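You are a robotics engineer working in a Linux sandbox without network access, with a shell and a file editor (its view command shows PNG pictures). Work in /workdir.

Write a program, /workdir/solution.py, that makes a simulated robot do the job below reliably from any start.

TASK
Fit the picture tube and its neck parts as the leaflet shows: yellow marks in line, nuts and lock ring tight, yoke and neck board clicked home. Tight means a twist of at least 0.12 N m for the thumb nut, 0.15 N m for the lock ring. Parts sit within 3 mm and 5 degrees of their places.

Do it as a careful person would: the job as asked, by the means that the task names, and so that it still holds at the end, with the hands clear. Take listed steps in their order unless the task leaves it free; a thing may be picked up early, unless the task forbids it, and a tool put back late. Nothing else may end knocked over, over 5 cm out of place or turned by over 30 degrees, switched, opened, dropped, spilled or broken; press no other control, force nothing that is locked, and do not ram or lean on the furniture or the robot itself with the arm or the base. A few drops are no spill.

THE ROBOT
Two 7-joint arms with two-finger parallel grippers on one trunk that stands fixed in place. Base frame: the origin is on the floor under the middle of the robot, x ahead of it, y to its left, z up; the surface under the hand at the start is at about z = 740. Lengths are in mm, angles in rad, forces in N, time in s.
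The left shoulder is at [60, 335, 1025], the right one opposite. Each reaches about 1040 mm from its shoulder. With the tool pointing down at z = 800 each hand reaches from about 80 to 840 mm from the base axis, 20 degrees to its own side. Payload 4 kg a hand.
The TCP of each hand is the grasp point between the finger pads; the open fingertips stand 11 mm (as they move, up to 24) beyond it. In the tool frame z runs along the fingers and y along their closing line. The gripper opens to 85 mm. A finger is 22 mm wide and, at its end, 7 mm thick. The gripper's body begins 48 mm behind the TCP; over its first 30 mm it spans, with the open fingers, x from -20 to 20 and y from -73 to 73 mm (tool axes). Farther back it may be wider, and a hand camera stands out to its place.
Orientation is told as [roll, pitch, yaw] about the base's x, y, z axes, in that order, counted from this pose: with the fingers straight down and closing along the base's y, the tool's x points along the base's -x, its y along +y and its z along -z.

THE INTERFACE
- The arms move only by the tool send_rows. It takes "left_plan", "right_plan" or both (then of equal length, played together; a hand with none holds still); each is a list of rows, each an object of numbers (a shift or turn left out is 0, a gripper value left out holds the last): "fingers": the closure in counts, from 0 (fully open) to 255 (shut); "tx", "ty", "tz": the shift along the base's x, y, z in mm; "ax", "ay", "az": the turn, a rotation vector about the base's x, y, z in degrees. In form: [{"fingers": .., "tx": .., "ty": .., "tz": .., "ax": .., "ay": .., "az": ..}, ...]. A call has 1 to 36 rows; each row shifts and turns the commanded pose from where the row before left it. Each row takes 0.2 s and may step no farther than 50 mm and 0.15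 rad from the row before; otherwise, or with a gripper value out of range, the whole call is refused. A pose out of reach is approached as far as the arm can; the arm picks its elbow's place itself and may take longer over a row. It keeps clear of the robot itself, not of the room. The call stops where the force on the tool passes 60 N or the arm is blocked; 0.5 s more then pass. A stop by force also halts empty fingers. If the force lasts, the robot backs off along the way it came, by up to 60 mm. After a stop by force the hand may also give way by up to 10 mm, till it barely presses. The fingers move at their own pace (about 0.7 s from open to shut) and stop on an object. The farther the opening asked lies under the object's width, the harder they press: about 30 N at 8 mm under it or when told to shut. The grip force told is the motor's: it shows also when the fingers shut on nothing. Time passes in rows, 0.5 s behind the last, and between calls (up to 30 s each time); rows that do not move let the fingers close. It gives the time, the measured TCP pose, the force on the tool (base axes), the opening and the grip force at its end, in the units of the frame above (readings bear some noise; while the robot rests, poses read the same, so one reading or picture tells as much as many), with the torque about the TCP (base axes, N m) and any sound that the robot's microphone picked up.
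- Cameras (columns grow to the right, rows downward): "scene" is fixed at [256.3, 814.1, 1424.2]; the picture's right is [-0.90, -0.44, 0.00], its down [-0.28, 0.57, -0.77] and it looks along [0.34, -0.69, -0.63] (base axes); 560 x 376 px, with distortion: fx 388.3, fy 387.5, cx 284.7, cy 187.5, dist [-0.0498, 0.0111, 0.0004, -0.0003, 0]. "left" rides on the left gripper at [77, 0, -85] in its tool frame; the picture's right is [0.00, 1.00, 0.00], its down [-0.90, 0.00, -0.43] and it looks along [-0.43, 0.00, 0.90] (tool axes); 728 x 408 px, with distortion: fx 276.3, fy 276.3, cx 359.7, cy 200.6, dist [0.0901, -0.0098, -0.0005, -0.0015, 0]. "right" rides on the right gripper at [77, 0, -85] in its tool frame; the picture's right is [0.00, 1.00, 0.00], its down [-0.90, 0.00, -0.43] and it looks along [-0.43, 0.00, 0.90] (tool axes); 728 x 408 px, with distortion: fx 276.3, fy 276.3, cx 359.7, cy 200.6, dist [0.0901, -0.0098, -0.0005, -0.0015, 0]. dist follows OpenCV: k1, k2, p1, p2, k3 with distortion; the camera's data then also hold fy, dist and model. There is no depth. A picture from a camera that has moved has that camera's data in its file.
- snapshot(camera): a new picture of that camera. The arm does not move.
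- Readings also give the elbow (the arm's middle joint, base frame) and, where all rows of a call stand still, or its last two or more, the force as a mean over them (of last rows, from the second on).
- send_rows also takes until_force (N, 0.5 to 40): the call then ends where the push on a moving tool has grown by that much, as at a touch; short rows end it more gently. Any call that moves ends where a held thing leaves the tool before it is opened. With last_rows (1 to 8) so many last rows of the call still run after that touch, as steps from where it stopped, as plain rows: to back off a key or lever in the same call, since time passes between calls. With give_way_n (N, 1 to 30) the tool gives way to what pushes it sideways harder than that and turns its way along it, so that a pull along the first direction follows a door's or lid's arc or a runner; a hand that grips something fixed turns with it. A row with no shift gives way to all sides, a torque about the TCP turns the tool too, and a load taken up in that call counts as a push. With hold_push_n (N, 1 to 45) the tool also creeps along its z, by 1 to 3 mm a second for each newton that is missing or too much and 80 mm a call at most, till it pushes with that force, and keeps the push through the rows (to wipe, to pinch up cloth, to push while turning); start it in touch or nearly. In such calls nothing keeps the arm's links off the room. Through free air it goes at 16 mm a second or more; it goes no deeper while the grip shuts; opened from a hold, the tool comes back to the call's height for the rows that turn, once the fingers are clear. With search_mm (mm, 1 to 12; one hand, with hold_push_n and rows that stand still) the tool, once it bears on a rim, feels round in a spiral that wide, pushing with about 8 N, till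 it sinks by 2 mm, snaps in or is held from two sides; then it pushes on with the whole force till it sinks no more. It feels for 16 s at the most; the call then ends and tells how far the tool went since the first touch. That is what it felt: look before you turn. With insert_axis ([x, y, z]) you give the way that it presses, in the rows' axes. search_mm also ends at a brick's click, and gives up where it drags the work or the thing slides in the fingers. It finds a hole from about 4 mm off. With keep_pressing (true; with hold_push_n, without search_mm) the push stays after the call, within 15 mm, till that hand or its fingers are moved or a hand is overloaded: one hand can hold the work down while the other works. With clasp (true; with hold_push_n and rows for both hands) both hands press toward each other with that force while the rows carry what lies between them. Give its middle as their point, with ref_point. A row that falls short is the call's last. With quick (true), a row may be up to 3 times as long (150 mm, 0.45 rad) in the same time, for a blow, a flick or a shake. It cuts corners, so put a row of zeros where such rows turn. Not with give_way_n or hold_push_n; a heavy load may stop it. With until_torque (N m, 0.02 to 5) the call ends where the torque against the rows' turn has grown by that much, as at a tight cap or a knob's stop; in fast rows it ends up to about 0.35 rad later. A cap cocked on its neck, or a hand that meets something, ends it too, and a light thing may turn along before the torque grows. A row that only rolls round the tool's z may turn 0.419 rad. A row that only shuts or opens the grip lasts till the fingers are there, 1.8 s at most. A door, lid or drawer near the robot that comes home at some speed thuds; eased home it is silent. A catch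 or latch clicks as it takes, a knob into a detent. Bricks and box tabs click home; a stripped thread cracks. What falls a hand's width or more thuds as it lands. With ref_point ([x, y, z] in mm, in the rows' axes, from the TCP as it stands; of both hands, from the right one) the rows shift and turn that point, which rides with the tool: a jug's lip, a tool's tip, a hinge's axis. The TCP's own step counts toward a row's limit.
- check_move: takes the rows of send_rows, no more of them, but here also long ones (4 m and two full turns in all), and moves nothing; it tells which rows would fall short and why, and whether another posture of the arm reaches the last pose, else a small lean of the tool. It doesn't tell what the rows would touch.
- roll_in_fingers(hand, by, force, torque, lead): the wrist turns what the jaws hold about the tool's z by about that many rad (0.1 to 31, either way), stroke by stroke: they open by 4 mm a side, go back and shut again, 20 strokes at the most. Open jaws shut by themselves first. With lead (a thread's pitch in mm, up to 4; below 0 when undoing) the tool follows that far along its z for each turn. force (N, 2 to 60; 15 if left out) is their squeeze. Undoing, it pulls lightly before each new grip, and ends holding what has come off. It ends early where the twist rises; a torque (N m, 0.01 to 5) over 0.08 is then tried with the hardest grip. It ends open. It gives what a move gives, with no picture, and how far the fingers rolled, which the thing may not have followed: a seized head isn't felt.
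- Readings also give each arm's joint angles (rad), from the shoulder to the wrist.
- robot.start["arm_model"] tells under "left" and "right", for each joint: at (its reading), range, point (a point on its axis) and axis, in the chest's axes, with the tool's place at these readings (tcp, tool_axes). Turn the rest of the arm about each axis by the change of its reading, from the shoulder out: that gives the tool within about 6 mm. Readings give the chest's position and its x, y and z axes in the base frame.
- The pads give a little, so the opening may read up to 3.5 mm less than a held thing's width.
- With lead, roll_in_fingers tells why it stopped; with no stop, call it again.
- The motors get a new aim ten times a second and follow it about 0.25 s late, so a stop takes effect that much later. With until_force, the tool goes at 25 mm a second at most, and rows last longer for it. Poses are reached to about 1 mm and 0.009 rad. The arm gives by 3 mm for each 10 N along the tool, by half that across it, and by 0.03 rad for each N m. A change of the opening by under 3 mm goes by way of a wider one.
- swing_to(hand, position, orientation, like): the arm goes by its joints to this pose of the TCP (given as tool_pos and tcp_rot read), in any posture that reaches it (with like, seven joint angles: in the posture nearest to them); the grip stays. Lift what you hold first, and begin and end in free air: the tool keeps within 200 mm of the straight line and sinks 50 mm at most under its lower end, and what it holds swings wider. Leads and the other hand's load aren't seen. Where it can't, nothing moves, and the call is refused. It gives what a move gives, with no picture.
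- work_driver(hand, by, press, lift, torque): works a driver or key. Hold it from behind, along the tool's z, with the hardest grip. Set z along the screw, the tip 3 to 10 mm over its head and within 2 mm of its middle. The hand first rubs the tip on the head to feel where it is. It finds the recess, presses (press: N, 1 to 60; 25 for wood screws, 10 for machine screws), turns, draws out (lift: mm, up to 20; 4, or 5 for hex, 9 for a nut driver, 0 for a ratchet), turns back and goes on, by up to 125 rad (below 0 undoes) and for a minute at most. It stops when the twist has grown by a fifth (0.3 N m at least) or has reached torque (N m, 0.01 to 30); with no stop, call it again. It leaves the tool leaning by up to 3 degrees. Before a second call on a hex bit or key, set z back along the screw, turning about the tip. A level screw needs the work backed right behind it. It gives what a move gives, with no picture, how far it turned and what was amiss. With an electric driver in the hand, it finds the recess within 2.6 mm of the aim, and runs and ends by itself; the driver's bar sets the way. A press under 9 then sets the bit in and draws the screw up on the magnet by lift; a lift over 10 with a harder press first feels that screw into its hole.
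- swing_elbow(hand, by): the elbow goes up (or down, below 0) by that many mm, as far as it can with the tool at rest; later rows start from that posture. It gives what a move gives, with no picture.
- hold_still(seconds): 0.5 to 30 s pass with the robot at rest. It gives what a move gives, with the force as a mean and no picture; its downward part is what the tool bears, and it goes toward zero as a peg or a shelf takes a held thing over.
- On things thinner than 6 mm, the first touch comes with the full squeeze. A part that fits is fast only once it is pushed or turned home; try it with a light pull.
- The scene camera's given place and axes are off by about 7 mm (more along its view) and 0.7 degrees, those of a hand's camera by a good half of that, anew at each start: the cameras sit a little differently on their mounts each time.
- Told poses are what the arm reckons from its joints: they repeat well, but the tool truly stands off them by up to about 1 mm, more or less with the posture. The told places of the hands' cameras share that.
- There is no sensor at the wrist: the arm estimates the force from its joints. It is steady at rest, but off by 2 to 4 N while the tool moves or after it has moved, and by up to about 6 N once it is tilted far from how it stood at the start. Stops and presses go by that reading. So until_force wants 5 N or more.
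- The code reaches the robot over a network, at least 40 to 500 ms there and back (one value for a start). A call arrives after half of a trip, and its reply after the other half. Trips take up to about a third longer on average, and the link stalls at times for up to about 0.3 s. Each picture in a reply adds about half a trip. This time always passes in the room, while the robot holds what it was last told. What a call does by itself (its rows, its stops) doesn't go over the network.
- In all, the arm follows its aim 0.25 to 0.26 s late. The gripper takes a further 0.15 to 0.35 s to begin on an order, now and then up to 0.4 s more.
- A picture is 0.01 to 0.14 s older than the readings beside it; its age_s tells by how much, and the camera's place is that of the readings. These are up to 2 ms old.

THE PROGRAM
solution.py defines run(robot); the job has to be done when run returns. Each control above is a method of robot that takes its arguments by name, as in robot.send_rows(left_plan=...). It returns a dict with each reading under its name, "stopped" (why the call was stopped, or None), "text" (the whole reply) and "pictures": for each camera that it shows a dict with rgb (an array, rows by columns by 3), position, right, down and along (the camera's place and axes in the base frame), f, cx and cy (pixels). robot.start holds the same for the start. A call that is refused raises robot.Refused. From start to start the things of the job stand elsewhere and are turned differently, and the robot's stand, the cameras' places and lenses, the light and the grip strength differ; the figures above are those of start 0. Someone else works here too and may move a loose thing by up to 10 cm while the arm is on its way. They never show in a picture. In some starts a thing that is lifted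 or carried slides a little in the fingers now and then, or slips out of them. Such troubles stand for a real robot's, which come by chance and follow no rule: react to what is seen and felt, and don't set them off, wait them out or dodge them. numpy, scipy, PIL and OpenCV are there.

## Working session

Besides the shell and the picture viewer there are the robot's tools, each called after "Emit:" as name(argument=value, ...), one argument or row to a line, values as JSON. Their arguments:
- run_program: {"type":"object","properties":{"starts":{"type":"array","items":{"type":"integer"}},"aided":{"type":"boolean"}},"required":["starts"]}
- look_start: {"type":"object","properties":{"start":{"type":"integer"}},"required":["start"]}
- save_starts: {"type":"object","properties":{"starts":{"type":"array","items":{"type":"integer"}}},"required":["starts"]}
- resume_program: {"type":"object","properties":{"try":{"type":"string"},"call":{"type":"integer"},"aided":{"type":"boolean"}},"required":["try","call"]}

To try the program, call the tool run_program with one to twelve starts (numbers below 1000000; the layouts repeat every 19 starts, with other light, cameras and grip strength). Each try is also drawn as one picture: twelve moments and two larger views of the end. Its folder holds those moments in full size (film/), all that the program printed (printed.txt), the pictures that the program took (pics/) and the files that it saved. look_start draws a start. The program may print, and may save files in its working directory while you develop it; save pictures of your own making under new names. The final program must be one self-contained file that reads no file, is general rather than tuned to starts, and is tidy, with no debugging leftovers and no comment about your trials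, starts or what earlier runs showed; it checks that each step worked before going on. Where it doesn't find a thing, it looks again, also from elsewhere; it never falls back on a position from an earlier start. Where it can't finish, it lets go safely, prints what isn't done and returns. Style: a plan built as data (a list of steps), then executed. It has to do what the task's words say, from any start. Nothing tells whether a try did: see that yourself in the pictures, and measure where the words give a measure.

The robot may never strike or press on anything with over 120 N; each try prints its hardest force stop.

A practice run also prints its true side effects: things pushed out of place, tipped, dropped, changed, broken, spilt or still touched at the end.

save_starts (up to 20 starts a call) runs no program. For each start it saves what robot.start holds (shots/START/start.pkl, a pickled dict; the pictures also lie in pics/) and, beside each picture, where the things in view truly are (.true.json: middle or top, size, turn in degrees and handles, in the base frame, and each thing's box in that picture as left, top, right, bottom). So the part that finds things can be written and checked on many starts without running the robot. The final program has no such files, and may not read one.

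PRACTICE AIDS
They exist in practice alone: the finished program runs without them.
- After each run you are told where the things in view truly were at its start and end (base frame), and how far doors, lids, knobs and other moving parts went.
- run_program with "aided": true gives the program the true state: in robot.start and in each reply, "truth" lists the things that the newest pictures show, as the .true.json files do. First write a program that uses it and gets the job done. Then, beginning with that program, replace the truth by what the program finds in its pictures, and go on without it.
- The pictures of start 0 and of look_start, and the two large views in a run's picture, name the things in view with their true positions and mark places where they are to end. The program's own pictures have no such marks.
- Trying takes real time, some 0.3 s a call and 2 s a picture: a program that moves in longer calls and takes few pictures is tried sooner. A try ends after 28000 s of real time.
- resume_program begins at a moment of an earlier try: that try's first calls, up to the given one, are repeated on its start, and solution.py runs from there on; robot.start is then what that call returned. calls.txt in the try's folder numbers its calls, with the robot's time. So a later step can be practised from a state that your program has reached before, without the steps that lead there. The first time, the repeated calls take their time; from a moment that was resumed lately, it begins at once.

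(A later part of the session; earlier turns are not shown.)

```bash
cd /workdir; cat src/e_hand.py src/f_bench.py
```

```text
# ------------------------------------------------------------------------------------------------------ hands

DOWN = frame(turn=(0, 180, 0))
UPPER_ARM, FOREARM, WRIST, REACH = 420.8, 314.3, 310.0, 724.0


class Setback(Exception):
    """Something went wrong that another attempt may put right."""


class Slip(Setback):
    """The held part has left the fingers."""


class Astray(Setback):
    """The front isn't where it was."""


def tool_pose(position, yaw, lean=(0, 0)):
    """Fingers down, turned by yaw, then leant by a level rotation vector."""
    return frame(position, (*lean, 0)) @ spin(yaw) @ DOWN


def lean_of(pose):
    """The level rotation vector that takes the vertical to the pose's z."""
    return unit(np.cross(UP, pose[:3, 2]))[:2] * tilt_of(pose)


def counts(gap):
    return float(np.interp(gap, (0, 8.4, 18.1, 32.2, 45.2, 58.2, 72.2, 85.3), (255, 230, 200, 160, 120, 80, 40, 0)))


@functools.lru_cache(maxsize=None)
def hull(gap):
    """Points that fill the hand, its camera and the wrist, in the tool frame."""
    bulk = [box((56, 107), (-28, 28), (-120, -73), ""), box((-63, 60), (-25, 25), (-145, -86), ""),
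            box((40, 80), (-48, 48), (-205, -140), ""), drum(50, (-260, -95), "")]
    return np.concatenate([np.r_[solid.corners, solid.filling(int(min(5 * solid.radius, 400)))]
                           for solid in gripper(gap).solids + bulk])


class Hand:
    """One arm with its gripper and camera. held is the part in its fingers, grip that part's pose in the tool frame."""

    def __init__(self, robot, side):
        self.robot, self.side = robot, side
        arm = robot.start["arm_model"][side]
        self.shoulder = np.add(arm["point"][1], robot.start["chest position"])
        self.outward = np.sign(self.shoulder[1])
        self.sense = np.sign(np.dot(arm["axis"][6], arm["tool_axes"][2]))
        self.eye, self.held, self.grip, self.clicked = Eye(), None, None, False
        self.note(robot.start)

    def note(self, reply):
        self.pose = frame(reply[self.side + "_tool_pos"])
        self.pose[:3, :3] = Rotation.from_euler("xyz", reply[self.side + "_tcp_rot"]).as_matrix() @ DOWN[:3, :3]
        self.gap = reply[self.side + "_finger_gap"]
        self.joints = np.array(reply[self.side + "_joint angles"])
        heard = " ".join(line for line in reply["text"].splitlines() if "heard" in line)
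        self.clicked |= "snap" in heard or "click" in heard

    def look(self):
        return View(self.eye, self.robot.snapshot(camera=self.side)["pictures"][self.side], self.gap)

    def wrist(self, poses):
        return poses[..., :3, 3] - WRIST * poses[..., :3, 2] - self.shoulder

    def heading(self, poses):
        """The tool's yaw against the arm's direction, 0 to 360; the wrist can't turn through 0."""
        return (yaw_of(poses @ DOWN) - bearing(self.wrist(poses))) % 360

    def facing(self, position, heading):
        return tool_pose(position, bearing(position - self.shoulder) + heading)

    def strain(self, poses):
        """How near these tool poses take the arm, elbow up, to its limits: 0 is at ease, over 1 is too much."""
        wrist, along = self.wrist(poses), poses[..., :3, 2]
        reach, side = np.linalg.norm(wrist, axis=-1), unit(np.cross(UP, wrist))
        bend = np.arccos(np.clip((reach ** 2 + FOREARM ** 2 - UPPER_ARM ** 2) / (2 * reach * FOREARM), -1, 1))[..., None]
        forearm = unit(wrist) * np.cos(bend) + np.cross(side, unit(wrist)) * np.sin(bend)
        hinge, pitch = unit(np.cross(forearm, along)), angle_between(forearm, along)
        twist = np.maximum(angle_between(hinge, -poses[..., :3, 1]), abs(self.heading(poses) - 180))
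        return np.max([0 * reach, (reach - 660) / (REACH - 660), (320 - reach) / 70, (pitch - 95) / 17,
                       np.minimum((35 - pitch) / 25, 0.9), (angle_between(hinge, side) - 45) / 50, (twist - 110) / 40], axis=0)

    def within_reach(self, pose, spare=6):
        """The pose, drawn level toward or away from the shoulder as far as the arm needs."""
        wrist = self.wrist(pose)
        out = np.linalg.norm(wrist[:2])
        most = np.sqrt((REACH - spare) ** 2 - wrist[2] ** 2)
        return shift(*wrist[:2] / out * (np.clip(out, min(spare * 8, 380), most) - out)) @ pose

    def way(self, goals, step, turn):
        """Poses from here through the goals, at most step and turn apart, without winding the wrist past its end."""
        poses = [self.pose]
        wound = 180 - self.sense * np.degrees(self.joints[6])
        heading = wound + wrap(self.heading(self.pose) - wound)
        for goal in goals:
            start = poses[-1]
            change = wrap(self.heading(goal) - heading)
            if abs(change) > 30:
                change = self.heading(goal) - heading
            twist = change + wrap(bearing(self.wrist(goal)) - bearing(self.wrist(start)))
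            first = np.r_[start[:3, 3], yaw_of(start @ DOWN), lean_of(start @ DOWN)]
            last = np.r_[goal[:3, 3], first[3] + twist, lean_of(goal @ DOWN)]
            count = max(np.linalg.norm((last - first)[:3]) / step, np.linalg.norm((last - first)[3:]) / turn, 0.5)
            poses += [tool_pose(at[:3], at[3], at[4:]) for at in np.linspace(first, last, int(np.ceil(count)) + 1)[1:]]
            heading += change
        return poses

    def send(self, rows, **options):
        """Plays rows; tells why they were stopped, if they were."""
        for first in range(0, len(rows), 36):
            reply = self.robot.send_rows(**{self.side + "_plan": rows[first:first + 36]}, **options)
            self.note(reply)
            if self.held and self.gap < self.held.grip.width - 4:
                raise Slip(f"the {self.held.kind.name} slipped from the fingers")
            if reply["stopped"]:
                return reply["stopped"]
        return None

    def near_enough(self, goal):
        """The goal, less a turn too small for the arm to follow; the held part's foot still gets to its place."""
        if apart(self.pose, goal)[1] > 0.6:
            return goal
        foot = self.grip[:3, 3] if self.held else (0, 0, 20)
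        return shift(*place(goal, foot) - place(self.pose, foot)) @ self.pose

    def move(self, *goals, step=45, turn=7.5, gap=None, **options):
        poses = self.way([self.near_enough(goal) for goal in goals], step, turn)
        fingers = {} if gap is None else {"fingers": counts(gap)}
        steps = [np.r_[b[:3, 3] - a[:3, 3], turn_of(b @ inverse(a))].tolist() for a, b in zip(poses, poses[1:])]
        return self.send([dict(zip(("tx", "ty", "tz", "ax", "ay", "az"), row), **fingers) for row in steps], **options)

    def settle(self, goal, within=0.5):
        """Makes small corrections until the hand stands at the goal."""
        for _ in range(3):
            distance, angle = apart(self.pose, self.near_enough(goal))
            if distance < within and angle < 0.6:
                return
            self.move(goal, step=15)
        distance, angle = apart(self.pose, goal)
        if distance > 2.5 or angle > 2.5:
            raise Setback(f"the {self.side} hand can't get to its place")

    def fingers(self, gap):
        self.send([{"fingers": counts(gap)}])

    def swing(self, goal):
        """Goes to a pose in free air by the joints, into the plain posture with the elbow up."""
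        like = [-self.sense * np.radians(bearing(self.wrist(goal))), 0.5, 0, 1.2, 0, 1.5,
                self.sense * np.radians(180 - self.heading(goal))]
        try:
            self.note(self.robot.swing_to(hand=self.side, position=goal[:3, 3].tolist(), like=np.array(like).tolist(),
                                          orientation=Rotation.from_matrix((goal @ DOWN)[:3, :3]).as_euler("xyz").tolist()))
        except self.robot.Refused:
            self.move(goal)


# ------------------------------------------------------------------------------------------------------ bench

# How a kind of part is held: the heights of the fingertips on it, its width there, the opening for coming and going,
# the opening asked for to squeeze it, the turns and leans of the tool on it, and the turn that shows its mark.
Grip = namedtuple("Grip", "heights width opening squeeze turns leans showing")
ANY_TURN = range(0, 360, 15)
RING_FLATS = (-45, -15, 15, 45, 135, 165, 195, 225)
RING_GRIP = Grip((0, 1.2), 40.8, 56, 32, RING_FLATS, (0, 8, 15), 180)
GRIPS = {
    "front": Grip((9,), 2.5, 16, 0, (0, 180), (0, -15, 15), None),
    "tube": Grip((126,), 22.4, 50, 0, ANY_TURN, (0, 8, 16, 24), 90),
    "nut": Grip((9,), 16, 34, 0, ANY_TURN, (0, 12, 24, 35, 55, 125, 140), None),
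    "yoke": Grip((46, 54), 27.5, 50, 0, ANY_TURN, (0, 8, 16, 24, 45, 57), 90),
    "purple ring": RING_GRIP, "white ring": RING_GRIP, "green ring": RING_GRIP,
    "lock ring": Grip((3.5, 8), 38.7, 56, 0, ANY_TURN, (0, 8, 15, 45), None),
    "neck board": Grip((16, 18.5, 22), 17.7, 34, 0, (90, 270), (0, 8, 15, 24, 45), 90),
}
Move = namedtuple("Move", "hand grasp goal")
GRID = np.dstack(np.meshgrid(np.arange(250, 880, 5.0), np.arange(-500, 500, 5.0), [TABLE]))


def cells(points):
    """The rows and columns of GRID under these points."""
    return tuple(np.clip(np.rint((points - GRID[0, 0])[:, 1::-1] / 5), 0, np.array(GRID.shape[:2]) - 1).astype(int).T)


def grasp_pose(grip, height, turn, lean):
    """The tool's pose in the frame of the part that it holds."""
    return shift(z=height) @ spin(turn) @ frame(turn=(0, lean, 0)) @ DOWN @ shift(z=-finger_tip(grip.width))


@functools.lru_cache(maxsize=None)
def grasps(name):
    """All the ways to hold a kind of part, and what speaks against each."""
    grip = GRIPS[name]
    ways = list(itertools.product(grip.heights, grip.turns, {lean * sign for lean in grip.leans for sign in (1, -1)}))
    costs = [0.3 * (height - grip.heights[0]) + 0.04 * abs(lean)
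             + (0 if grip.showing is None else (wrap(turn - grip.showing) / 180) ** 2) for height, turn, lean in ways]
    return np.array([grasp_pose(grip, *way) for way in ways]), np.array(costs)


class Thing:
    """A part: where it is, the views that tell so, the grasps that have failed on it and the tries to pick it up."""

    def __init__(self, kind, pose, views=()):
        self.kind, self.grip = kind, GRIPS[kind.name]
        self.pose, self.views, self.shunned, self.tries = pose, list(views), [], 0
        self.fitted = kind.name == "front"

    @property
    def middle(self):
        return place(self.pose, self.kind.model.middle)

    @property
    def corners(self):
        return place(self.pose, self.kind.model.corners)


class Bench:
    """What is known of the bench and the things on it, and how the hands get about among them."""

    def __init__(self, robot):
        self.hands = [Hand(robot, "right"), Hand(robot, "left")]
        self.active, self.things, self.overview = self.hands[0], [], []
        self.missed, self.reserved = np.array([550.0, 0.0, TABLE]), np.zeros((0, 3))

    def resting(self, *without):
        return [thing for thing in self.things if thing not in without and all(thing is not hand.held for hand in self.hands)]

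    def scene(self, *without):
        """The (model, pose) pairs of all things, at rest or in a hand."""
        for hand in self.hands:
            if hand.held:
                hand.held.pose = hand.pose @ hand.grip
        return [(thing.kind.model, thing.pose) for thing in self.things if thing not in without]

    def fitted(self, *names):
        return [thing for thing in self.things if thing.fitted and (not names or thing.kind.name in names)]

    @property
    def front(self):
        return self.fitted("front")[0]

    def move_work(self, change):
        for thing in self.fitted():
            thing.pose = change @ thing.pose

    # ------------------------------------------------------------------------------------------- getting about

    def room(self, points, floor, without=()):
        """The least distance from the points to a floor, to the things at rest and to the leaflet behind them all."""
        least, back = points[:, 2].min() - floor, 715
        for thing in self.resting(*without):
            near = points[np.linalg.norm(points - thing.middle, axis=1) < thing.kind.model.radius + 20]
            if len(near):
                least = min(least, thing.kind.model.distance(thing.pose, near).min())
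        for thing in self.things:
            if abs(thing.middle[1] - points[:, 1].mean()) < 250:
                back = max(back, thing.corners[:, 0].max() + 30)
        return min(least, (back + 0.45 * (points[:, 2] - TABLE) - points[:, 0]).min())

    def travel(self, hand, goal, gap=None):
        """Takes a hand to the goal: up no farther than the things on the way demand, across and down."""
        if gap is None and max(apart(hand.pose, goal)) < 4:
            return
        body = np.r_[hull(round(hand.gap)), hull(round(gap or hand.gap))[::2]]
        if hand.held:
            model = hand.held.kind.model
            body = np.r_[body, place(hand.grip, np.r_[model.corners, model.targets])]
        lowest = max(hand.pose[2, 3], goal[2, 3])
        for height in np.arange(lowest, max(lowest + 1, 1120), 15):
            corners = [hand.within_reach(shift(z=height - pose[2, 3]) @ pose, 0) for pose in (hand.pose, goal)]
            across = [pose for pose in hand.way(corners, 25, 12) if pose[2, 3] > height - 0.01]
            if all(self.room(place(pose, body), TABLE + 25) > 10 for pose in across):
                break
        corners = [corner for corner, end in zip(corners, (hand.pose, goal)) if apart(corner, end)[0] > 1]
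        if hand.move(*corners, goal, step=30 if hand.held else 45, gap=gap):
            raise Setback(f"the {hand.side} hand was stopped on its way")
        if apart(hand.pose, goal)[0] > 5:
            hand.settle(goal, 3)

    def park(self, hand):
        rest = hand.facing(np.array([470, 500 * hand.outward, 1080]), 180 - 110 * hand.outward)
        if apart(hand.pose, rest)[0] > 20:
            self.travel(hand, rest)
        if max(abs(hand.joints[[2, 4]])) > 0.8:
            hand.swing(rest)

    def take(self, hand):
        """Makes room for this hand."""
        if self.active is not hand:
            self.park(self.active)
        self.active = hand
        return hand

    # ------------------------------------------------------------------------------------------------- looking

    def survey(self, wanted):
        """Looks the bench over, sets both cameras right on the front, and finds the wanted parts."""
        for hand in self.hands:
            hand.move(shift(z=1100 - hand.pose[2, 3]) @ hand.pose)
        for hand in self.hands:
            hand.swing(tool_pose((540, 420 * hand.outward, 1080), 90 * hand.outward))
        for hand in self.hands:
            views = []
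            for y in (420, 250, 85):
                self.take(hand).move(tool_pose((540, y * hand.outward, 1080), 90 * hand.outward), gap=85)
                views.append(hand.look())
            hand.eye.balance(views)
            self.overview += views
        if not any(self.spot("front", [view]) for view in sorted(self.overview, key=lambda view: abs(view.camera[1, 3]))):
            self.seek("front", lowest=1080)
        for hand in reversed(self.hands):
            above, views = np.r_[self.front.middle[:2], 1000], []
            for heading, gap in ((120, 30), (0, 55), (-120, 85)):
                pose = hand.within_reach(hand.facing(above, 180 - heading * hand.outward), 35)
                self.take(hand).move(pose, gap=gap)
                views.append(hand.look())
            self.front.pose = calibrate(hand.eye, views + [view for view in self.overview if view.eye is hand.eye][2:3],
                                        self.front.pose)
            self.overview += views
        for name in sorted(set(wanted), key=lambda name: -KINDS[name].model.radius):
            self.spot(name, self.overview, wanted.count(name))

    def add(self, kind, found, views):
        middle = place(found.pose, kind.model.middle)
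        self.things.append(Thing(kind, found.pose, showing(views, middle, self.scene())))
        return self.things[-1]

    def spot(self, name, views, wanted=1):
        """Adds the parts of a kind that the views show and that weren't known yet."""
        kind = KINDS[name]
        return [self.add(kind, found, views) for found in search(kind, views, self.scene(), wanted)[:wanted]]

    def discover(self, name, views):
        """Adds a part that the views show, standing as usual or else lying anyhow where nothing lay at first."""
        found = search(KINDS[name], views, self.scene())
        if not any(one.score > SURE + 0.08 for one in found):
            found += search(FALLEN[name], views, self.scene(), earlier=self.overview)
        return self.add(FALLEN[name], max(found, key=lambda one: one.score), views) if found else None

    def seek(self, name, lowest=1020):
        """Looks for a part from many places, beginning where a part was last missed."""
        places = [self.missed[:2]] * 2 + sorted(itertools.product((420, 640), range(-450, 451, 180)),
                                                key=lambda at: np.linalg.norm(at - self.missed[:2])) * 2
        views = []
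        for index, (x, y) in enumerate(places):
            hand = max(self.hands, key=lambda hand: y * hand.outward + 250 * (hand is self.active))
            heading = (90, 270)[(index + index // 14) % 2]
            self.travel(self.take(hand), hand.within_reach(hand.facing(np.array([x, y, lowest]), heading), 45), gap=85)
            views = [hand.look()] + views[:2]
            thing = index and self.discover(name, views)
            if thing:
                return thing
        raise Setback(f"no {name} was found")

    def loose(self, name):
        """A loose part of a kind: of those that have given least trouble, the one nearest to the front."""
        known = [thing for thing in self.things if thing.kind.name == name and not thing.fitted]
        known.sort(key=lambda thing: (thing.tries, np.linalg.norm(thing.middle - self.front.middle)))
        return known[0] if known else self.seek(name)

    def forget(self, thing):
        self.missed = thing.middle
        self.things.remove(thing)

    def sight(self, thing, hand):
        """Takes a close look at a loose part and brings its pose up to date; tells whether it was seen."""
        kind, view, others = thing.kind, hand.look(), self.scene(thing)
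        steps = np.array(list(itertools.product(*[(-4, -2, 0, 2, 4)] * 2, *[[0]] * 4)))
        if Pattern(kind, thing.pose, [view], others).best(steps)[0] > 0.7:
            near = [old for old in thing.views if old not in self.overview and old.eye is hand.eye]
            thing.views = [view] + (near[:1] or thing.views[:2])
            slack = (4, 4, 3, kind.lean / 2, kind.lean / 2, 6)
            found = max(refine(kind, thing.pose, thing.views, others, slack), match(kind, thing.middle, thing.views, others),
                        key=lambda found: found.score)
            if found.score > LIKELY + 0.05:
                thing.pose = at_rest(kind, found, thing.views, others)
                return True
        found = search(kind, [view], others, area=[(centre - 140, centre + 140) for centre in thing.middle[:2]])
        if found:
            thing.pose, thing.views = found[0].pose, [view]
        return bool(found)

    def viewpoint(self, hand, thing, tool):
        """A pose from which the camera sees a part well, and from another side than when the hand is about to grip it."""
        above = np.r_[thing.middle[:2], thing.corners[:, 2].max() + (60 if thing.kind.name == "tube" else 100)]
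        poses = np.array([hand.within_reach(hand.facing(above, heading), 40) for heading in range(40, 321, 20)])
        cost = hand.strain(poses) + abs(angle_between(poses[:, :3, 0], tool[:3, 0]) - 50) / 100
        if thing.kind.name in ("tube", "yoke"):
            cost += (angle_between(poses[:, :3, 0], -thing.pose[:3, 1]) / 50) ** 2
        pose = poses[cost.argmin()]
        while self.room(place(pose, hull(thing.grip.opening)), TABLE) < 15 and pose[2, 3] < 1080:
            pose = hand.within_reach(shift(z=20) @ pose, 40)
        return pose

    def check_work(self, view, guides):
        """Brings the pose of the front, and of all that is fitted to it, up to date from the guiding parts in a view."""
        guides = self.fitted(*guides)
        for reaches in ((4, 3, 2, 2), (10, 8, 6, 4, 3, 2, 2)):
            self.move_work(shift(*self.front.pose[:2, 3], TABLE) @ spin(yaw_of(self.front.pose)) @ inverse(self.front.pose))
            seen = fit([(thing.kind.model, thing.pose) for thing in guides], np.eye(4), [view], (5, 5, 0.5, 0.25, 0.25, 3),
                       self.scene(*guides), reaches, shift(*guides[0].middle))
            if seen.edges > 0.55 and seen.edges * seen.count > 22:
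                self.move_work(seen.pose)
                return
        raise Astray("the front isn't where it was")

    def find_work(self, hand):
        """Looks from above for the front, which has been shifted with all that is fitted to it."""
        front, views = self.front, []
        for heading in (90, 180, 270):
            self.travel(hand, hand.within_reach(hand.facing(np.r_[front.middle[:2], 1090], heading), 35))
            views.append(hand.look())
        for reach, turn in ((120, 24), (50, 16), (20, 8), (8, 3)):
            across = np.linspace(-reach, reach, 21)
            steps = np.array(list(itertools.product(across, across, [0], [0], [0], np.linspace(-turn, turn, 7))))
            self.move_work(Pattern(front.kind, front.pose, views, self.scene(front)).best(steps)[1] @ inverse(front.pose))
        self.move_work(refine(front.kind, front.pose, views, self.scene(front), (5, 5, 0.1, 0.01, 0.01, 3)).pose
                       @ inverse(front.pose))

    def check_held(self, hand, view):
        """Brings the pose of the part in the fingers up to date, where the view shows it well enough."""
        thing = hand.held
        others, kind = self.scene(thing), thing.kind
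        pivot = shift(*place(hand.pose, (0, 0, 20)))
        across = hand.pose[:3, 1]
        sideways = unit(np.cross(across, thing.pose[:3, 2]))
        pivot[:3, :3] = np.c_[sideways, across, np.cross(sideways, across)]
        turning = 3 if kind.marked else 0.01
        found = refine_turned(kind, thing.pose, [view], others, (2, 0.4, 0.7, 0.5, 1.5, turning), pivot=pivot)
        if found.score < SURE:
            pose = thing.pose
            for share in (1, 0.5):
                pose = Pattern(kind, pose, [view], others, pivot).climb(share * np.array([4, 0.2, 5, 0.3, 8, 2 * turning]))
            slid = refine(kind, pose, [view], others, (3, 0.4, 3, 0.5, 4, turning), pivot=pivot)
            found = slid if slid.score > found.score + 0.05 else found
        if found.score > 0.45:
            hand.grip = inverse(hand.pose) @ found.pose

    def bare(self, views, without=()):
        """For each place of GRID: how far it is from anything but bare bench and the things left out."""
        votes = 0
        for view in views:
            pixels = view.project(GRID)
            votes = votes + view.shows(pixels) * (view.like("bench", pixels) - 0.4)
        free = cv2.medianBlur((votes > 0.3).astype(np.uint8), 3) > 0
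        beyond = abs(place(inverse(self.front.pose), GRID) - FRONT.middle) - np.ptp(FRONT.corners, axis=0) / 2
        free[beyond[..., :2].max(axis=2) < 20] = self.front in without
        for thing in self.resting(*self.fitted()):
            radius = thing.kind.model.radius + 12 * (thing in without)
            free[np.linalg.norm((GRID - thing.middle)[..., :2], axis=2) < radius] = thing in without
        free[cells(self.reserved)] = False
        return 5 * cv2.distanceTransform(free.astype(np.uint8), cv2.DIST_L2, 5)

    # ------------------------------------------------------------------------------------------------ planning

    def plan(self, thing, goals, hover):
        """The easiest way for one hand to grip a part and bring it to one of the goals, from hover above it; or None."""
        if not goals:
            return None
        holder = [hand for hand in self.hands if hand.held is thing]
        holds, against = (inverse(holder[0].grip)[None], np.zeros(1)) if holder else grasps(thing.kind.name)
        starts, ends = thing.pose @ holds, np.array(goals)[:, None] @ holds
        for failed in [] if holder else thing.shunned:
            against = against + 2 * (angle_between(starts[:, :3, 1], failed[:3, 1]) < 25)
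        options = []
        for hand in holder or self.hands:
            first, last = (np.maximum(hand.strain(poses), hand.strain(shift(z=lift) @ poses))
                           for poses, lift in ((starts, 35), (ends, hover)))
            first = first * (not holder)
            cost = (against + first ** 2 + last ** 2 + abs(hand.heading(starts) - hand.heading(ends)) / 500
                    + 0.3 * (hand is not self.active) + 0.002 * np.arange(len(goals))[:, None])
            options += [(cost[goal, hold], goal, hold, hand) for goal, hold in np.argwhere((first < 1) & (last < 1))]
        body = hull(thing.grip.opening)
        tips = hull(round(thing.grip.width))
        tips = tips[tips[:, 2] > 15]
        floor = TABLE + np.clip(foot_height(thing.kind.model, thing.pose), 0, 9)

        @functools.lru_cache(maxsize=None)
        def room(pose, floor):
            pose = np.reshape(pose, (4, 4))
            spare = place(pose, tips)[:, 2].min() - floor
            return self.room(place(pose, body), floor - 10) if spare > 0.5 else spare

        choices = []
        for cost, goal, hold, hand in sorted(options, key=lambda option: option[0]):
            least = 10 if holder else room(tuple(starts[hold].round(2).flat), floor)
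            if least > 1.5:
                arriving = room(tuple((shift(z=1.5) @ ends[goal, hold]).round(2).flat), TABLE + 1.5)
                if arriving > 1.5:
                    choices.append((cost + 0.1 * max(0, 7 - least) + 0.05 * max(0, 7 - arriving),
                                    Move(hand, holds[hold], goals[goal])))
            if len(choices) == 30:
                break
        return min(choices, key=lambda choice: choice[0])[1] if choices else None
```

```bash
cd /workdir; cat src/g_job.py
```

```text
# -------------------------------------------------------------------------------------------------------- job

# Where a part belongs: the fitted part that carries it and its pose on that part when home; the fitted parts by which
# the camera finds the place; the heights above home at which the hand stops to look; how far above home the part comes
# to rest (the rest of the way is thread); whether it clicks; whether it can still be turned there.
Seat = namedtuple("Seat", "carrier home guides stops rest clicks swivels", defaults=(0, False, False))
# A thread's pitch, the opening between strokes, the twist that ends a stroke, and the short stroke that tries the part.
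Thread = namedtuple("Thread", "pitch opening torque trial")


class Job(Bench):
    """The steps of the assembly."""

    def __init__(self, robot):
        super().__init__(robot)
        self.seated = {}

    def home(self, seat):
        return self.fitted(seat.carrier)[0].pose @ seat.home

    # ---------------------------------------------------------------------------------------- picking and putting

    def rests(self, thing, stances):
        """Poses in these stances on bare bench, where both hands reach the part, the best first."""
        free = self.bare(self.overview)
        radius = np.linalg.norm(thing.kind.model.corners[:, :2], axis=1).max()
        far = np.max([np.linalg.norm((GRID - hand.shoulder)[..., :2], axis=2) for hand in self.hands], axis=0)
        cost = np.maximum(far, 560) - 4 * np.minimum(free, radius + 45) + 1e4 * (free < radius + 8)
        poses = []
        while len(poses) < 4 * len(stances) and cost.min() < 5e3:
            spot = GRID[np.unravel_index(cost.argmin(), cost.shape)]
            cost[np.linalg.norm(GRID - spot, axis=2) < 50] = 1e4
            poses += [standing(thing.kind, stance, spot) for stance in stances]
        return poses

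    def plan_rest(self, thing):
        """The move that sets a part upright on the bench or, where it is upside down, on its side; or None."""
        on_side = [turn @ frame(turn=(0, 90, 0)) @ roll for turn in yaws(30) for roll in yaws(15)]
        return self.plan(thing, self.rests(thing, yaws(30)), 30) or self.plan(thing, self.rests(thing, on_side), 30)

    def choose(self, thing, seat):
        """The move that brings a part to its seat or, failing that, to a better place; and whether it is the former."""
        if seat:
            goal = shift(z=seat.rest) @ self.home(seat)
            move = self.plan(thing, [goal] if thing.kind.marked else [goal @ turn for turn in yaws(15)], seat.stops[0])
            if move:
                return move, True
        return self.plan_rest(thing), False

    def pick(self, thing, seat=None):
        """Looks at a part from a distance and from just above, grips it and lifts it; tells what choose() does.

        If only the nearer look fails, the farther one is taken again, and then counts alone.
        """
        hand, doubted, thing.tries = None, False, thing.tries + 1
        for _ in range(8):
            move, direct = self.choose(thing, seat)
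            if hand and not move:
                raise Setback(f"no hand can get at the {thing.kind.name}")
            best = move.hand if move else max(self.hands, key=lambda hand: thing.middle[1] * hand.outward)
            before, tool = thing.pose, thing.pose @ move.grasp if move else best.pose
            if best is not hand:
                hand = self.take(best)
                self.travel(hand, self.viewpoint(hand, thing, tool), gap=max(thing.grip.opening, 60))
                if not self.sight(thing, hand):
                    self.forget(thing)
                    raise Setback(f"the {thing.kind.name} isn't where it was")
                continue
            away = unit(UP - tool[:3, 1] * tool[2, 1])
            away *= thing.corners[:, 2].max() - place(tool, hull(thing.grip.opening))[:, 2].min() + 12
            self.travel(hand, hand.within_reach(shift(*away) @ tool, 0), gap=thing.grip.opening)
            if not self.sight(thing, hand) and not doubted:
                hand, doubted = None, True
                continue
            distance, angle = apart(before, thing.pose)
            if distance < 6 and angle < 8 and len(thing.views) > 1:
                self.grasp(hand, thing, thing.pose @ move.grasp, away)
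                thing.tries = 0
                return move, direct
        raise Setback(f"the {thing.kind.name} can't be made out well enough")

    def grasp(self, hand, thing, tool, away):
        hand.settle(hand.within_reach(shift(*away) @ tool, 0), 0.8)
        if hand.move(tool, step=5, until_force=8):
            short = hand.pose[2, 3] - tool[2, 3]
            hand.move(shift(z=1.5) @ hand.pose)
            if short > min(5, np.ptp(thing.kind.model.corners[:, 2]) / 2):
                thing.shunned.append(tool)
                hand.move(shift(*away) @ tool)
                raise Setback(f"the fingers met something beside the {thing.kind.name}")
        else:
            hand.settle(tool, 1)
        hand.fingers(thing.grip.squeeze)
        if abs(hand.gap - thing.grip.width) > 3:
            thing.shunned.append(tool)
            hand.fingers(thing.grip.opening)
            hand.move(shift(*away) @ tool)
            raise Setback(f"the fingers didn't close on the {thing.kind.name}")
        grip = inverse(hand.pose) @ thing.pose
        hand.held, hand.grip = thing, shift(y=-place(grip, (0, 0, thing.grip.heights[0]))[1]) @ grip
        hand.move(shift(z=25) @ hand.pose, step=8)

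    def release(self, hand, rise):
        thing, hand.held = hand.held, None
        thing.pose, thing.views = hand.pose @ hand.grip, []
        hand.fingers(thing.grip.opening)
        hand.move(hand.within_reach(shift(z=rise) @ hand.pose, 0), step=25)

    def set_down(self, hand, move=None):
        """Sets the held part on the bench: upright if the arm can do that, else as it is, else just where it is."""
        thing, model = hand.held, hand.held.kind.model
        if not move:
            self.scene()
            move = self.plan_rest(thing) or self.plan(thing, self.rests(thing, [frame(turn=turn_of(thing.pose))]), 30)
        if move:
            self.travel(hand, shift(z=25) @ move.goal @ inverse(hand.grip))
        hand.move(shift(z=-4 - foot_height(model, hand.pose @ hand.grip)) @ hand.pose, step=3, until_force=6)
        self.release(hand, np.ptp(model.corners[:, 2]) - thing.grip.heights[0] + 15)
        thing.pose = shift(z=max(0, -foot_height(model, thing.pose))) @ thing.pose

    def put(self, hand, seat, goal):
        """Brings the held part over its seat, looks, and lowers it till it rests there or clicks."""
        thing = hand.held
        within = inverse(self.front.pose) @ goal

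        def tool(height):
            return self.front.pose @ shift(z=height) @ within @ inverse(hand.grip)

        self.travel(hand, tool(seat.stops[0]))
        for height in seat.stops:
            if height != seat.stops[0]:
                hand.settle(tool(seat.stops[0]), 1.5)
                if hand.move(tool(height), step=5, until_force=7):
                    hand.move(tool(seat.stops[0]), step=15)
                    raise Setback(f"the {thing.kind.name} met something on its way down")
            view = hand.look()
            self.check_held(hand, view)
            self.check_work(view, seat.guides)
        hand.settle(tool(seat.stops[-1]))
        if not self.insert(hand, tool(0)[2, 3], seat):
            held_back = hand.move(shift(z=tool(seat.stops[0])[2, 3] - hand.pose[2, 3]) @ hand.pose, step=4, until_force=12)
            if not held_back:
                raise Setback(f"the {thing.kind.name} didn't go home")
        self.release(hand, seat.stops[0])
        thing.pose, thing.fitted = self.front.pose @ within, True

    def check_seated(self, hand, thing, seat):
        """Makes sure that a part sits in its place, looking from other sides if in doubt; tells how far it is turned."""
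        slack = (1, 1, 1, 1, 1, 3 if thing.kind.marked else 0.01)
        for look in range(3):
            if look:
                self.travel(hand, self.viewpoint(hand, thing, hand.pose))
            view = hand.look()
            self.check_work(view, seat.guides)
            found = refine_turned(thing.kind, thing.pose, [view], self.scene(thing), slack, pivot=thing.pose)
            turned = yaw_of(inverse(thing.pose) @ found.pose) * seat.swivels
            distance, angle = apart(thing.pose @ spin(turned), found.pose)
            if found.score > 0.45 and distance < 3 and angle < 5:
                return turned
        self.forget(thing)
        raise Setback(f"the {thing.kind.name} doesn't sit in its place")

    def straighten(self, hand, thing, seat, turned):
        """Grips a part on its seat as it was held before, and turns it back."""
        tool = thing.pose @ spin(turned) @ inverse(hand.grip)
        self.travel(hand, shift(z=12) @ tool, gap=thing.grip.opening)
        hand.settle(shift(z=12) @ tool)
        if not hand.move(shift(z=1) @ tool, step=4, until_force=7):
            hand.fingers(thing.grip.squeeze)
            hand.move(thing.pose @ spin(-turned) @ inverse(thing.pose) @ hand.pose, turn=3)
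            hand.fingers(thing.grip.opening)
        hand.move(hand.within_reach(shift(z=seat.stops[0]) @ hand.pose, 0), step=25)

    @staticmethod
    def insert(hand, level, seat):
        """Lowers the tool to a level, feeling for the hole where the part bears on a rim; tells whether it got there."""
        def press(force):
            hand.move(shift(z=level - 3 - force / 3 - hand.pose[2, 3]) @ hand.pose, step=4, until_force=force)
            return hand.pose[2, 3] - level

        hand.clicked = False
        short = press(6)
        if short > 2.5 and not hand.clicked:
            hand.send([{}] * 3, hold_push_n=8, search_mm=3, insert_axis=[0, 0, -1])
            short = press(6)
        for force in (12, 20):
            if seat.clicks and not hand.clicked and short < 6:
                short = press(force)
        return short < 2.5 and hand.clicked >= seat.clicks

    def fit_part(self, step):
        """Fetches a loose part and puts it on its seat, setting it down and gripping it anew where need be."""
        for _ in range(5):
            hand, thing = self.active, self.seated.get(step.label)
            if thing in self.things:
                turned = self.check_seated(hand, thing, step.seat)
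                if abs(turned) < 2.5:
                    return
                self.straighten(hand, thing, step.seat, turned)
                continue
            thing = hand.held or self.loose(step.part)
            move, direct = self.choose(thing, step.seat) if hand.held else self.pick(thing, step.seat)
            if direct:
                self.put(move.hand, step.seat, move.goal)
                self.seated[step.label] = thing
            else:
                self.set_down(self.active, move)
        raise Setback(f"the {step.part} can't be brought to its seat")

    # ----------------------------------------------------------------------------------------------- threading

    def sweep(self, hand, point, opening):
        """The widest range of headings through which the upright hand can turn at a point."""
        headings = np.arange(30, 331, 5)
        poses = np.array([hand.facing(point, heading) for heading in headings])
        easy = np.maximum(hand.strain(poses), hand.strain(shift(z=25) @ poses)) <= 1
        clear = [ok and self.room(place(shift(z=2) @ pose, hull(opening)), TABLE) > 1.5 for ok, pose in zip(easy, poses)]
        runs = [[heading for heading, _ in run] for ok, run in itertools.groupby(zip(headings, clear), lambda pair: pair[1]) if ok]
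        widest = max(runs, key=len, default=[0])
        return widest[0], widest[-1]

    def tighten(self, step):
        """Screws a seated part down, stroke by stroke, till it holds against the twist."""
        if self.seated[step.label] not in self.things:
            self.fit_part(step)
        thing, seat, thread = self.seated[step.label], step.seat, step.thread
        reach = thing.grip.heights[0] + finger_tip(thing.grip.width)
        sweeps = {hand: self.sweep(hand, place(thing.pose, (0, 0, reach)), thread.opening) for hand in self.hands}
        hand = max(self.hands, key=lambda hand: np.ptp(sweeps[hand]) + 40 * (hand is self.active))
        low, high = sweeps[hand]
        if high - low < 40:
            raise Setback(f"no hand can turn the {step.label}")

        def above():
            return hand.facing(place(thing.pose, (0, 0, reach + 22)), high)

        self.travel(self.take(hand), above(), gap=thing.grip.opening)
        self.check_seated(hand, thing, seat)
        self.travel(hand, above())
        hand.settle(above())
        if hand.move(shift(z=-22) @ hand.pose, step=5, until_force=8):
            hand.move(shift(z=22) @ hand.pose)
            raise Setback(f"the fingers can't get round the {step.label}")
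        try:
            self.screw(hand, thing, seat, thread, high - low)
        finally:
            hand.fingers(thing.grip.opening)
            hand.move(hand.within_reach(shift(z=25) @ hand.pose, 0), step=15)
        self.check_seated(hand, thing, seat)

    def screw(self, hand, thing, seat, thread, sweep):
        """Turns a part down in long strokes, and tries it in short ones until it has resisted again and again.

        It resists when it stands still and its corners force the shut fingers apart, or when its twist stops the hand.
        The arm's sense of twist is rough, so a stop counts less, and each free stroke takes one back.
        """
        def turning(angle, pace, lead=0.0):
            rows = int(np.ceil(abs(angle) / pace))
            return [{"az": angle / rows, "tz": lead * angle / rows / 360} for _ in range(rows)]

        def to_go():
            return (thing.pose[2, 3] - self.home(seat)[2, 3]) / thread.pitch * 360

        high, narrowest, stops, slips = hand.heading(hand.pose), np.inf, 0, 0
        while to_go() > -720 and stops + 1.5 * slips < (3 if to_go() < 130 else 5):
            trying = stops or slips or to_go() < -30
            angle = thread.trial if trying else min(sweep, to_go() + 45)
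            pace = 4 if trying else 10 if to_go() < angle + 100 else 22
            back = high - hand.heading(hand.pose)
            if back + angle < sweep + 3:
                hand.fingers(thread.opening)
            else:
                hand.send([{"fingers": counts(thread.opening)}] + turning(back, 24))
                narrowest = np.inf
            start, lead = hand.heading(hand.pose), thread.pitch * (to_go() > 0)
            stopped = hand.send([{"fingers": counts(thing.grip.squeeze)}] + turning(-angle, pace, lead),
                                until_torque=thread.torque)
            if abs(hand.gap - thing.grip.width) > 3:
                raise Setback(f"the {thing.kind.name} isn't in the fingers")
            thing.pose = shift(z=(hand.heading(hand.pose) - start) / 360 * thread.pitch) @ thing.pose
            stops = stops + 1 if stopped else max(stops - 1, 0)
            if trying and not stopped and hand.gap > narrowest + 0.62:
                slips, narrowest = slips + 1, hand.gap
            narrowest = min(narrowest, hand.gap)
        if to_go() > 720:
            raise Setback(f"the {thing.kind.name} binds before it is down")
        tight = to_go() > -720
        thing.pose[2, 3] = self.home(seat)[2, 3]
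        if not tight:
            raise Setback(f"the {thing.kind.name} turns without getting tight")

    def draw_near(self, step):
        """Slides the front toward the robot if no upright hand reaches one of the threads; parts in its way go aside."""
        threads = place(self.front.pose, [(*stud, 90) for stud in STUDS] + [(0, 0, 200)])

        def reached(by):
            spans = [np.linalg.norm(threads + by + WRIST * UP - hand.shoulder, axis=1) for hand in self.hands]
            return np.min(spans, axis=0).max() < REACH - 4

        def track(by):
            return np.concatenate([place(self.front.pose, FRONT.points[::7]) + share * by for share in np.arange(1, 7) / 6])

        def in_the_way(by):
            return [thing for thing in movable
                    if np.linalg.norm((track(by) - thing.middle)[:, :2], axis=1).min() < thing.kind.model.radius + 8]

        if self.active.held:
            self.set_down(self.active)
        if reached(0):
            return
        hand, views, self.reserved = self.active, [], np.zeros((0, 3))
        for heading in (80, 180, 280):
            over = np.r_[self.front.middle[:2] - (120, 0), 1070]
            self.travel(hand, hand.within_reach(hand.facing(over, heading), 35), gap=85)
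            views.append(hand.look())
        movable = [thing for thing in self.resting(*self.fitted()) if foot_height(thing.kind.model, thing.pose) < 4]
        free = self.bare(views, [self.front] + movable)
        shifts = [np.array([x, y, 0.0]) for x in range(-160, 1, 5) for y in range(-120, 121, 10)]
        shifts = [by for by in shifts if reached(by - 8 * unit(by)) and free[cells(track(by))].min() > 3]
        if not shifts:
            raise Setback("there is no room to bring the front within reach")
        by = min(shifts, key=lambda by: np.linalg.norm(by) + 200 * len(in_the_way(by))
                 - 20 * min(free[cells(track(by))].min(), 15))
        self.reserved = track(by)
        for thing in in_the_way(by):
            move, _ = self.pick(thing)
            self.set_down(move.hand, move)
        self.slide(by)

    def slide(self, by):
        """Slides the front over the bench, held by its wall."""
        front, grip = self.front, self.front.grip
        walls = [shift(x, y) @ spin(turn) for x in range(-50, 131, 20) for y, turn in ((80.6, 0), (-80.6, 180))]
        walls += [shift(x, y) @ spin(turn) for x, turn in ((-98.75, 90), (148.45, 270)) for y in range(-40, 41, 20)]
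        options = []
        for hand, wall, outward, turn, lean in itertools.product(self.hands, walls, (0, 14), grip.turns, grip.leans):
            hold = wall @ frame((0, 0, grip.heights[0]), (-outward, 0, 0)) @ grasp_pose(grip, 0, turn, lean)
            tool = front.pose @ hold
            strain = hand.strain(np.array([shift(z=30) @ tool, shift(*by) @ tool])).max()
            lever = abs(np.cross(place(front.pose, wall[:3, 3] - (8, 0, 0)) - front.pose[:3, 3], unit(by))[2])
            options.append((strain + lever / 20 + (abs(lean) + outward) / 30 + 1e3 * (strain > 1), hand, hold))
        for cost, hand, hold in sorted(options, key=lambda option: option[0]):
            body = place(front.pose @ hold, hull(grip.opening))
            if cost < 1e3 and min(self.room(body, TABLE), self.room(body + by, TABLE, self.fitted())) > 3:
                break
        else:
            raise Setback("no hand can get at the front")
        self.travel(self.take(hand), shift(z=30) @ front.pose @ hold, gap=grip.opening)
        self.check_work(hand.look(), ["front"])
        hand.settle(shift(z=30) @ front.pose @ hold, 1)
        goal = shift(*by) @ front.pose
        if not hand.move(front.pose @ hold, step=5, until_force=8):
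            hand.fingers(0)
            start = hand.pose
            hand.move(shift(*by) @ start, step=4, until_force=30)
            self.move_work(shift(*(hand.pose - start)[:2, 3]))
            hand.fingers(grip.opening)
        hand.move(hand.within_reach(shift(z=30) @ hand.pose, 0))
        self.check_work(hand.look(), ["front"])
        if apart(goal, front.pose)[0] > 6:
            raise Setback("the front didn't slide as far as it should")

    # ------------------------------------------------------------------------------------------------- the run

    def recover(self, trouble, attempt):
        """Puts things in order after a setback, so that the step can be tried again."""
        hand = self.active
        if hand.held and (isinstance(trouble, Slip) or hand.gap < hand.held.grip.width - 4):
            self.scene()
            self.forget(hand.held)
            hand.held = None
        elif isinstance(trouble, Astray):
            self.find_work(hand)
        elif hand.held and attempt % 2:
            self.set_down(hand)

    def perform(self, step, attempts=6):
        trouble = None
        for attempt in range(attempts):
            try:
                if trouble:
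                    self.recover(trouble, attempt - 1)
                step.action(self, step)
                return True
            except Setback as setback:
                trouble = setback
                print(f"{step.label}: {setback}")
        return False

    def finish(self):
        """Lets go of whatever is held and takes the hands away."""
        with contextlib.suppress(Setback):
            if self.active.held:
                self.set_down(self.active)
        with contextlib.suppress(Setback):
            self.park(self.active)


Step = namedtuple("Step", "label action part seat thread", defaults=(None, None, None))
NECK_TOP, SLEEVE_TOP = 184.4, 153.6
NUT_SEATS = [Seat("front", shift(x, y, 28), ["front"], (28, 13), rest=5) for x, y in STUDS]
LOCK_SEAT = Seat("tube", shift(z=140.1), ["tube", "yoke"], (NECK_TOP - 131, SLEEVE_TOP - 137), rest=3)


def ring_step(index, colour):
    height = 116.1 + 4 * index
    seat = Seat("tube", shift(z=height) @ spin(20 + 60 * index), ["tube", "yoke"],
                (NECK_TOP + 12 - height, SLEEVE_TOP + 6 - height), swivels=True)
    return Step(f"{colour} ring {index % 2 + 1}", Job.fit_part, colour + " ring", seat)


PLAN = [
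    Step("tube", Job.fit_part, "tube", Seat("front", shift(z=6), ["front"], (45, 20))),
    *[Step(f"nut {index}", Job.fit_part, "nut", seat) for index, seat in enumerate(NUT_SEATS, 1)],
    Step("front within reach", Job.draw_near),
    *[Step(f"nut {index}", Job.tighten, "nut", seat, Thread(0.8, 25, 0.25, 11)) for index, seat in enumerate(NUT_SEATS, 1)],
    Step("yoke", Job.fit_part, "yoke", Seat("tube", shift(z=80), ["tube"], (125, 111), clicks=True)),
    *[ring_step(index, colour) for index, colour in enumerate(["purple"] * 2 + ["white"] * 2 + ["green"] * 2)],
    Step("lock ring", Job.fit_part, "lock ring", LOCK_SEAT),
    Step("lock ring", Job.tighten, "lock ring", LOCK_SEAT, Thread(1.0, 48, 0.25, 8)),
    Step("neck board", Job.fit_part, "neck board", Seat("tube", shift(z=176), ["tube", "yoke"], (30, 15), clicks=True)),
]


def run(robot):
    job = Job(robot)
    left = list(PLAN)
    try:
        job.survey([step.part for step in PLAN if step.action is Job.fit_part])
        while left and job.perform(left[0]):
            left.pop(0)
    except (Setback, robot.Refused) as trouble:
        print(trouble)
    job.finish()
    print("Not done: " + ", ".join(f"{step.label} ({step.action.__name__})" for step in left) if left else "Done.")
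```

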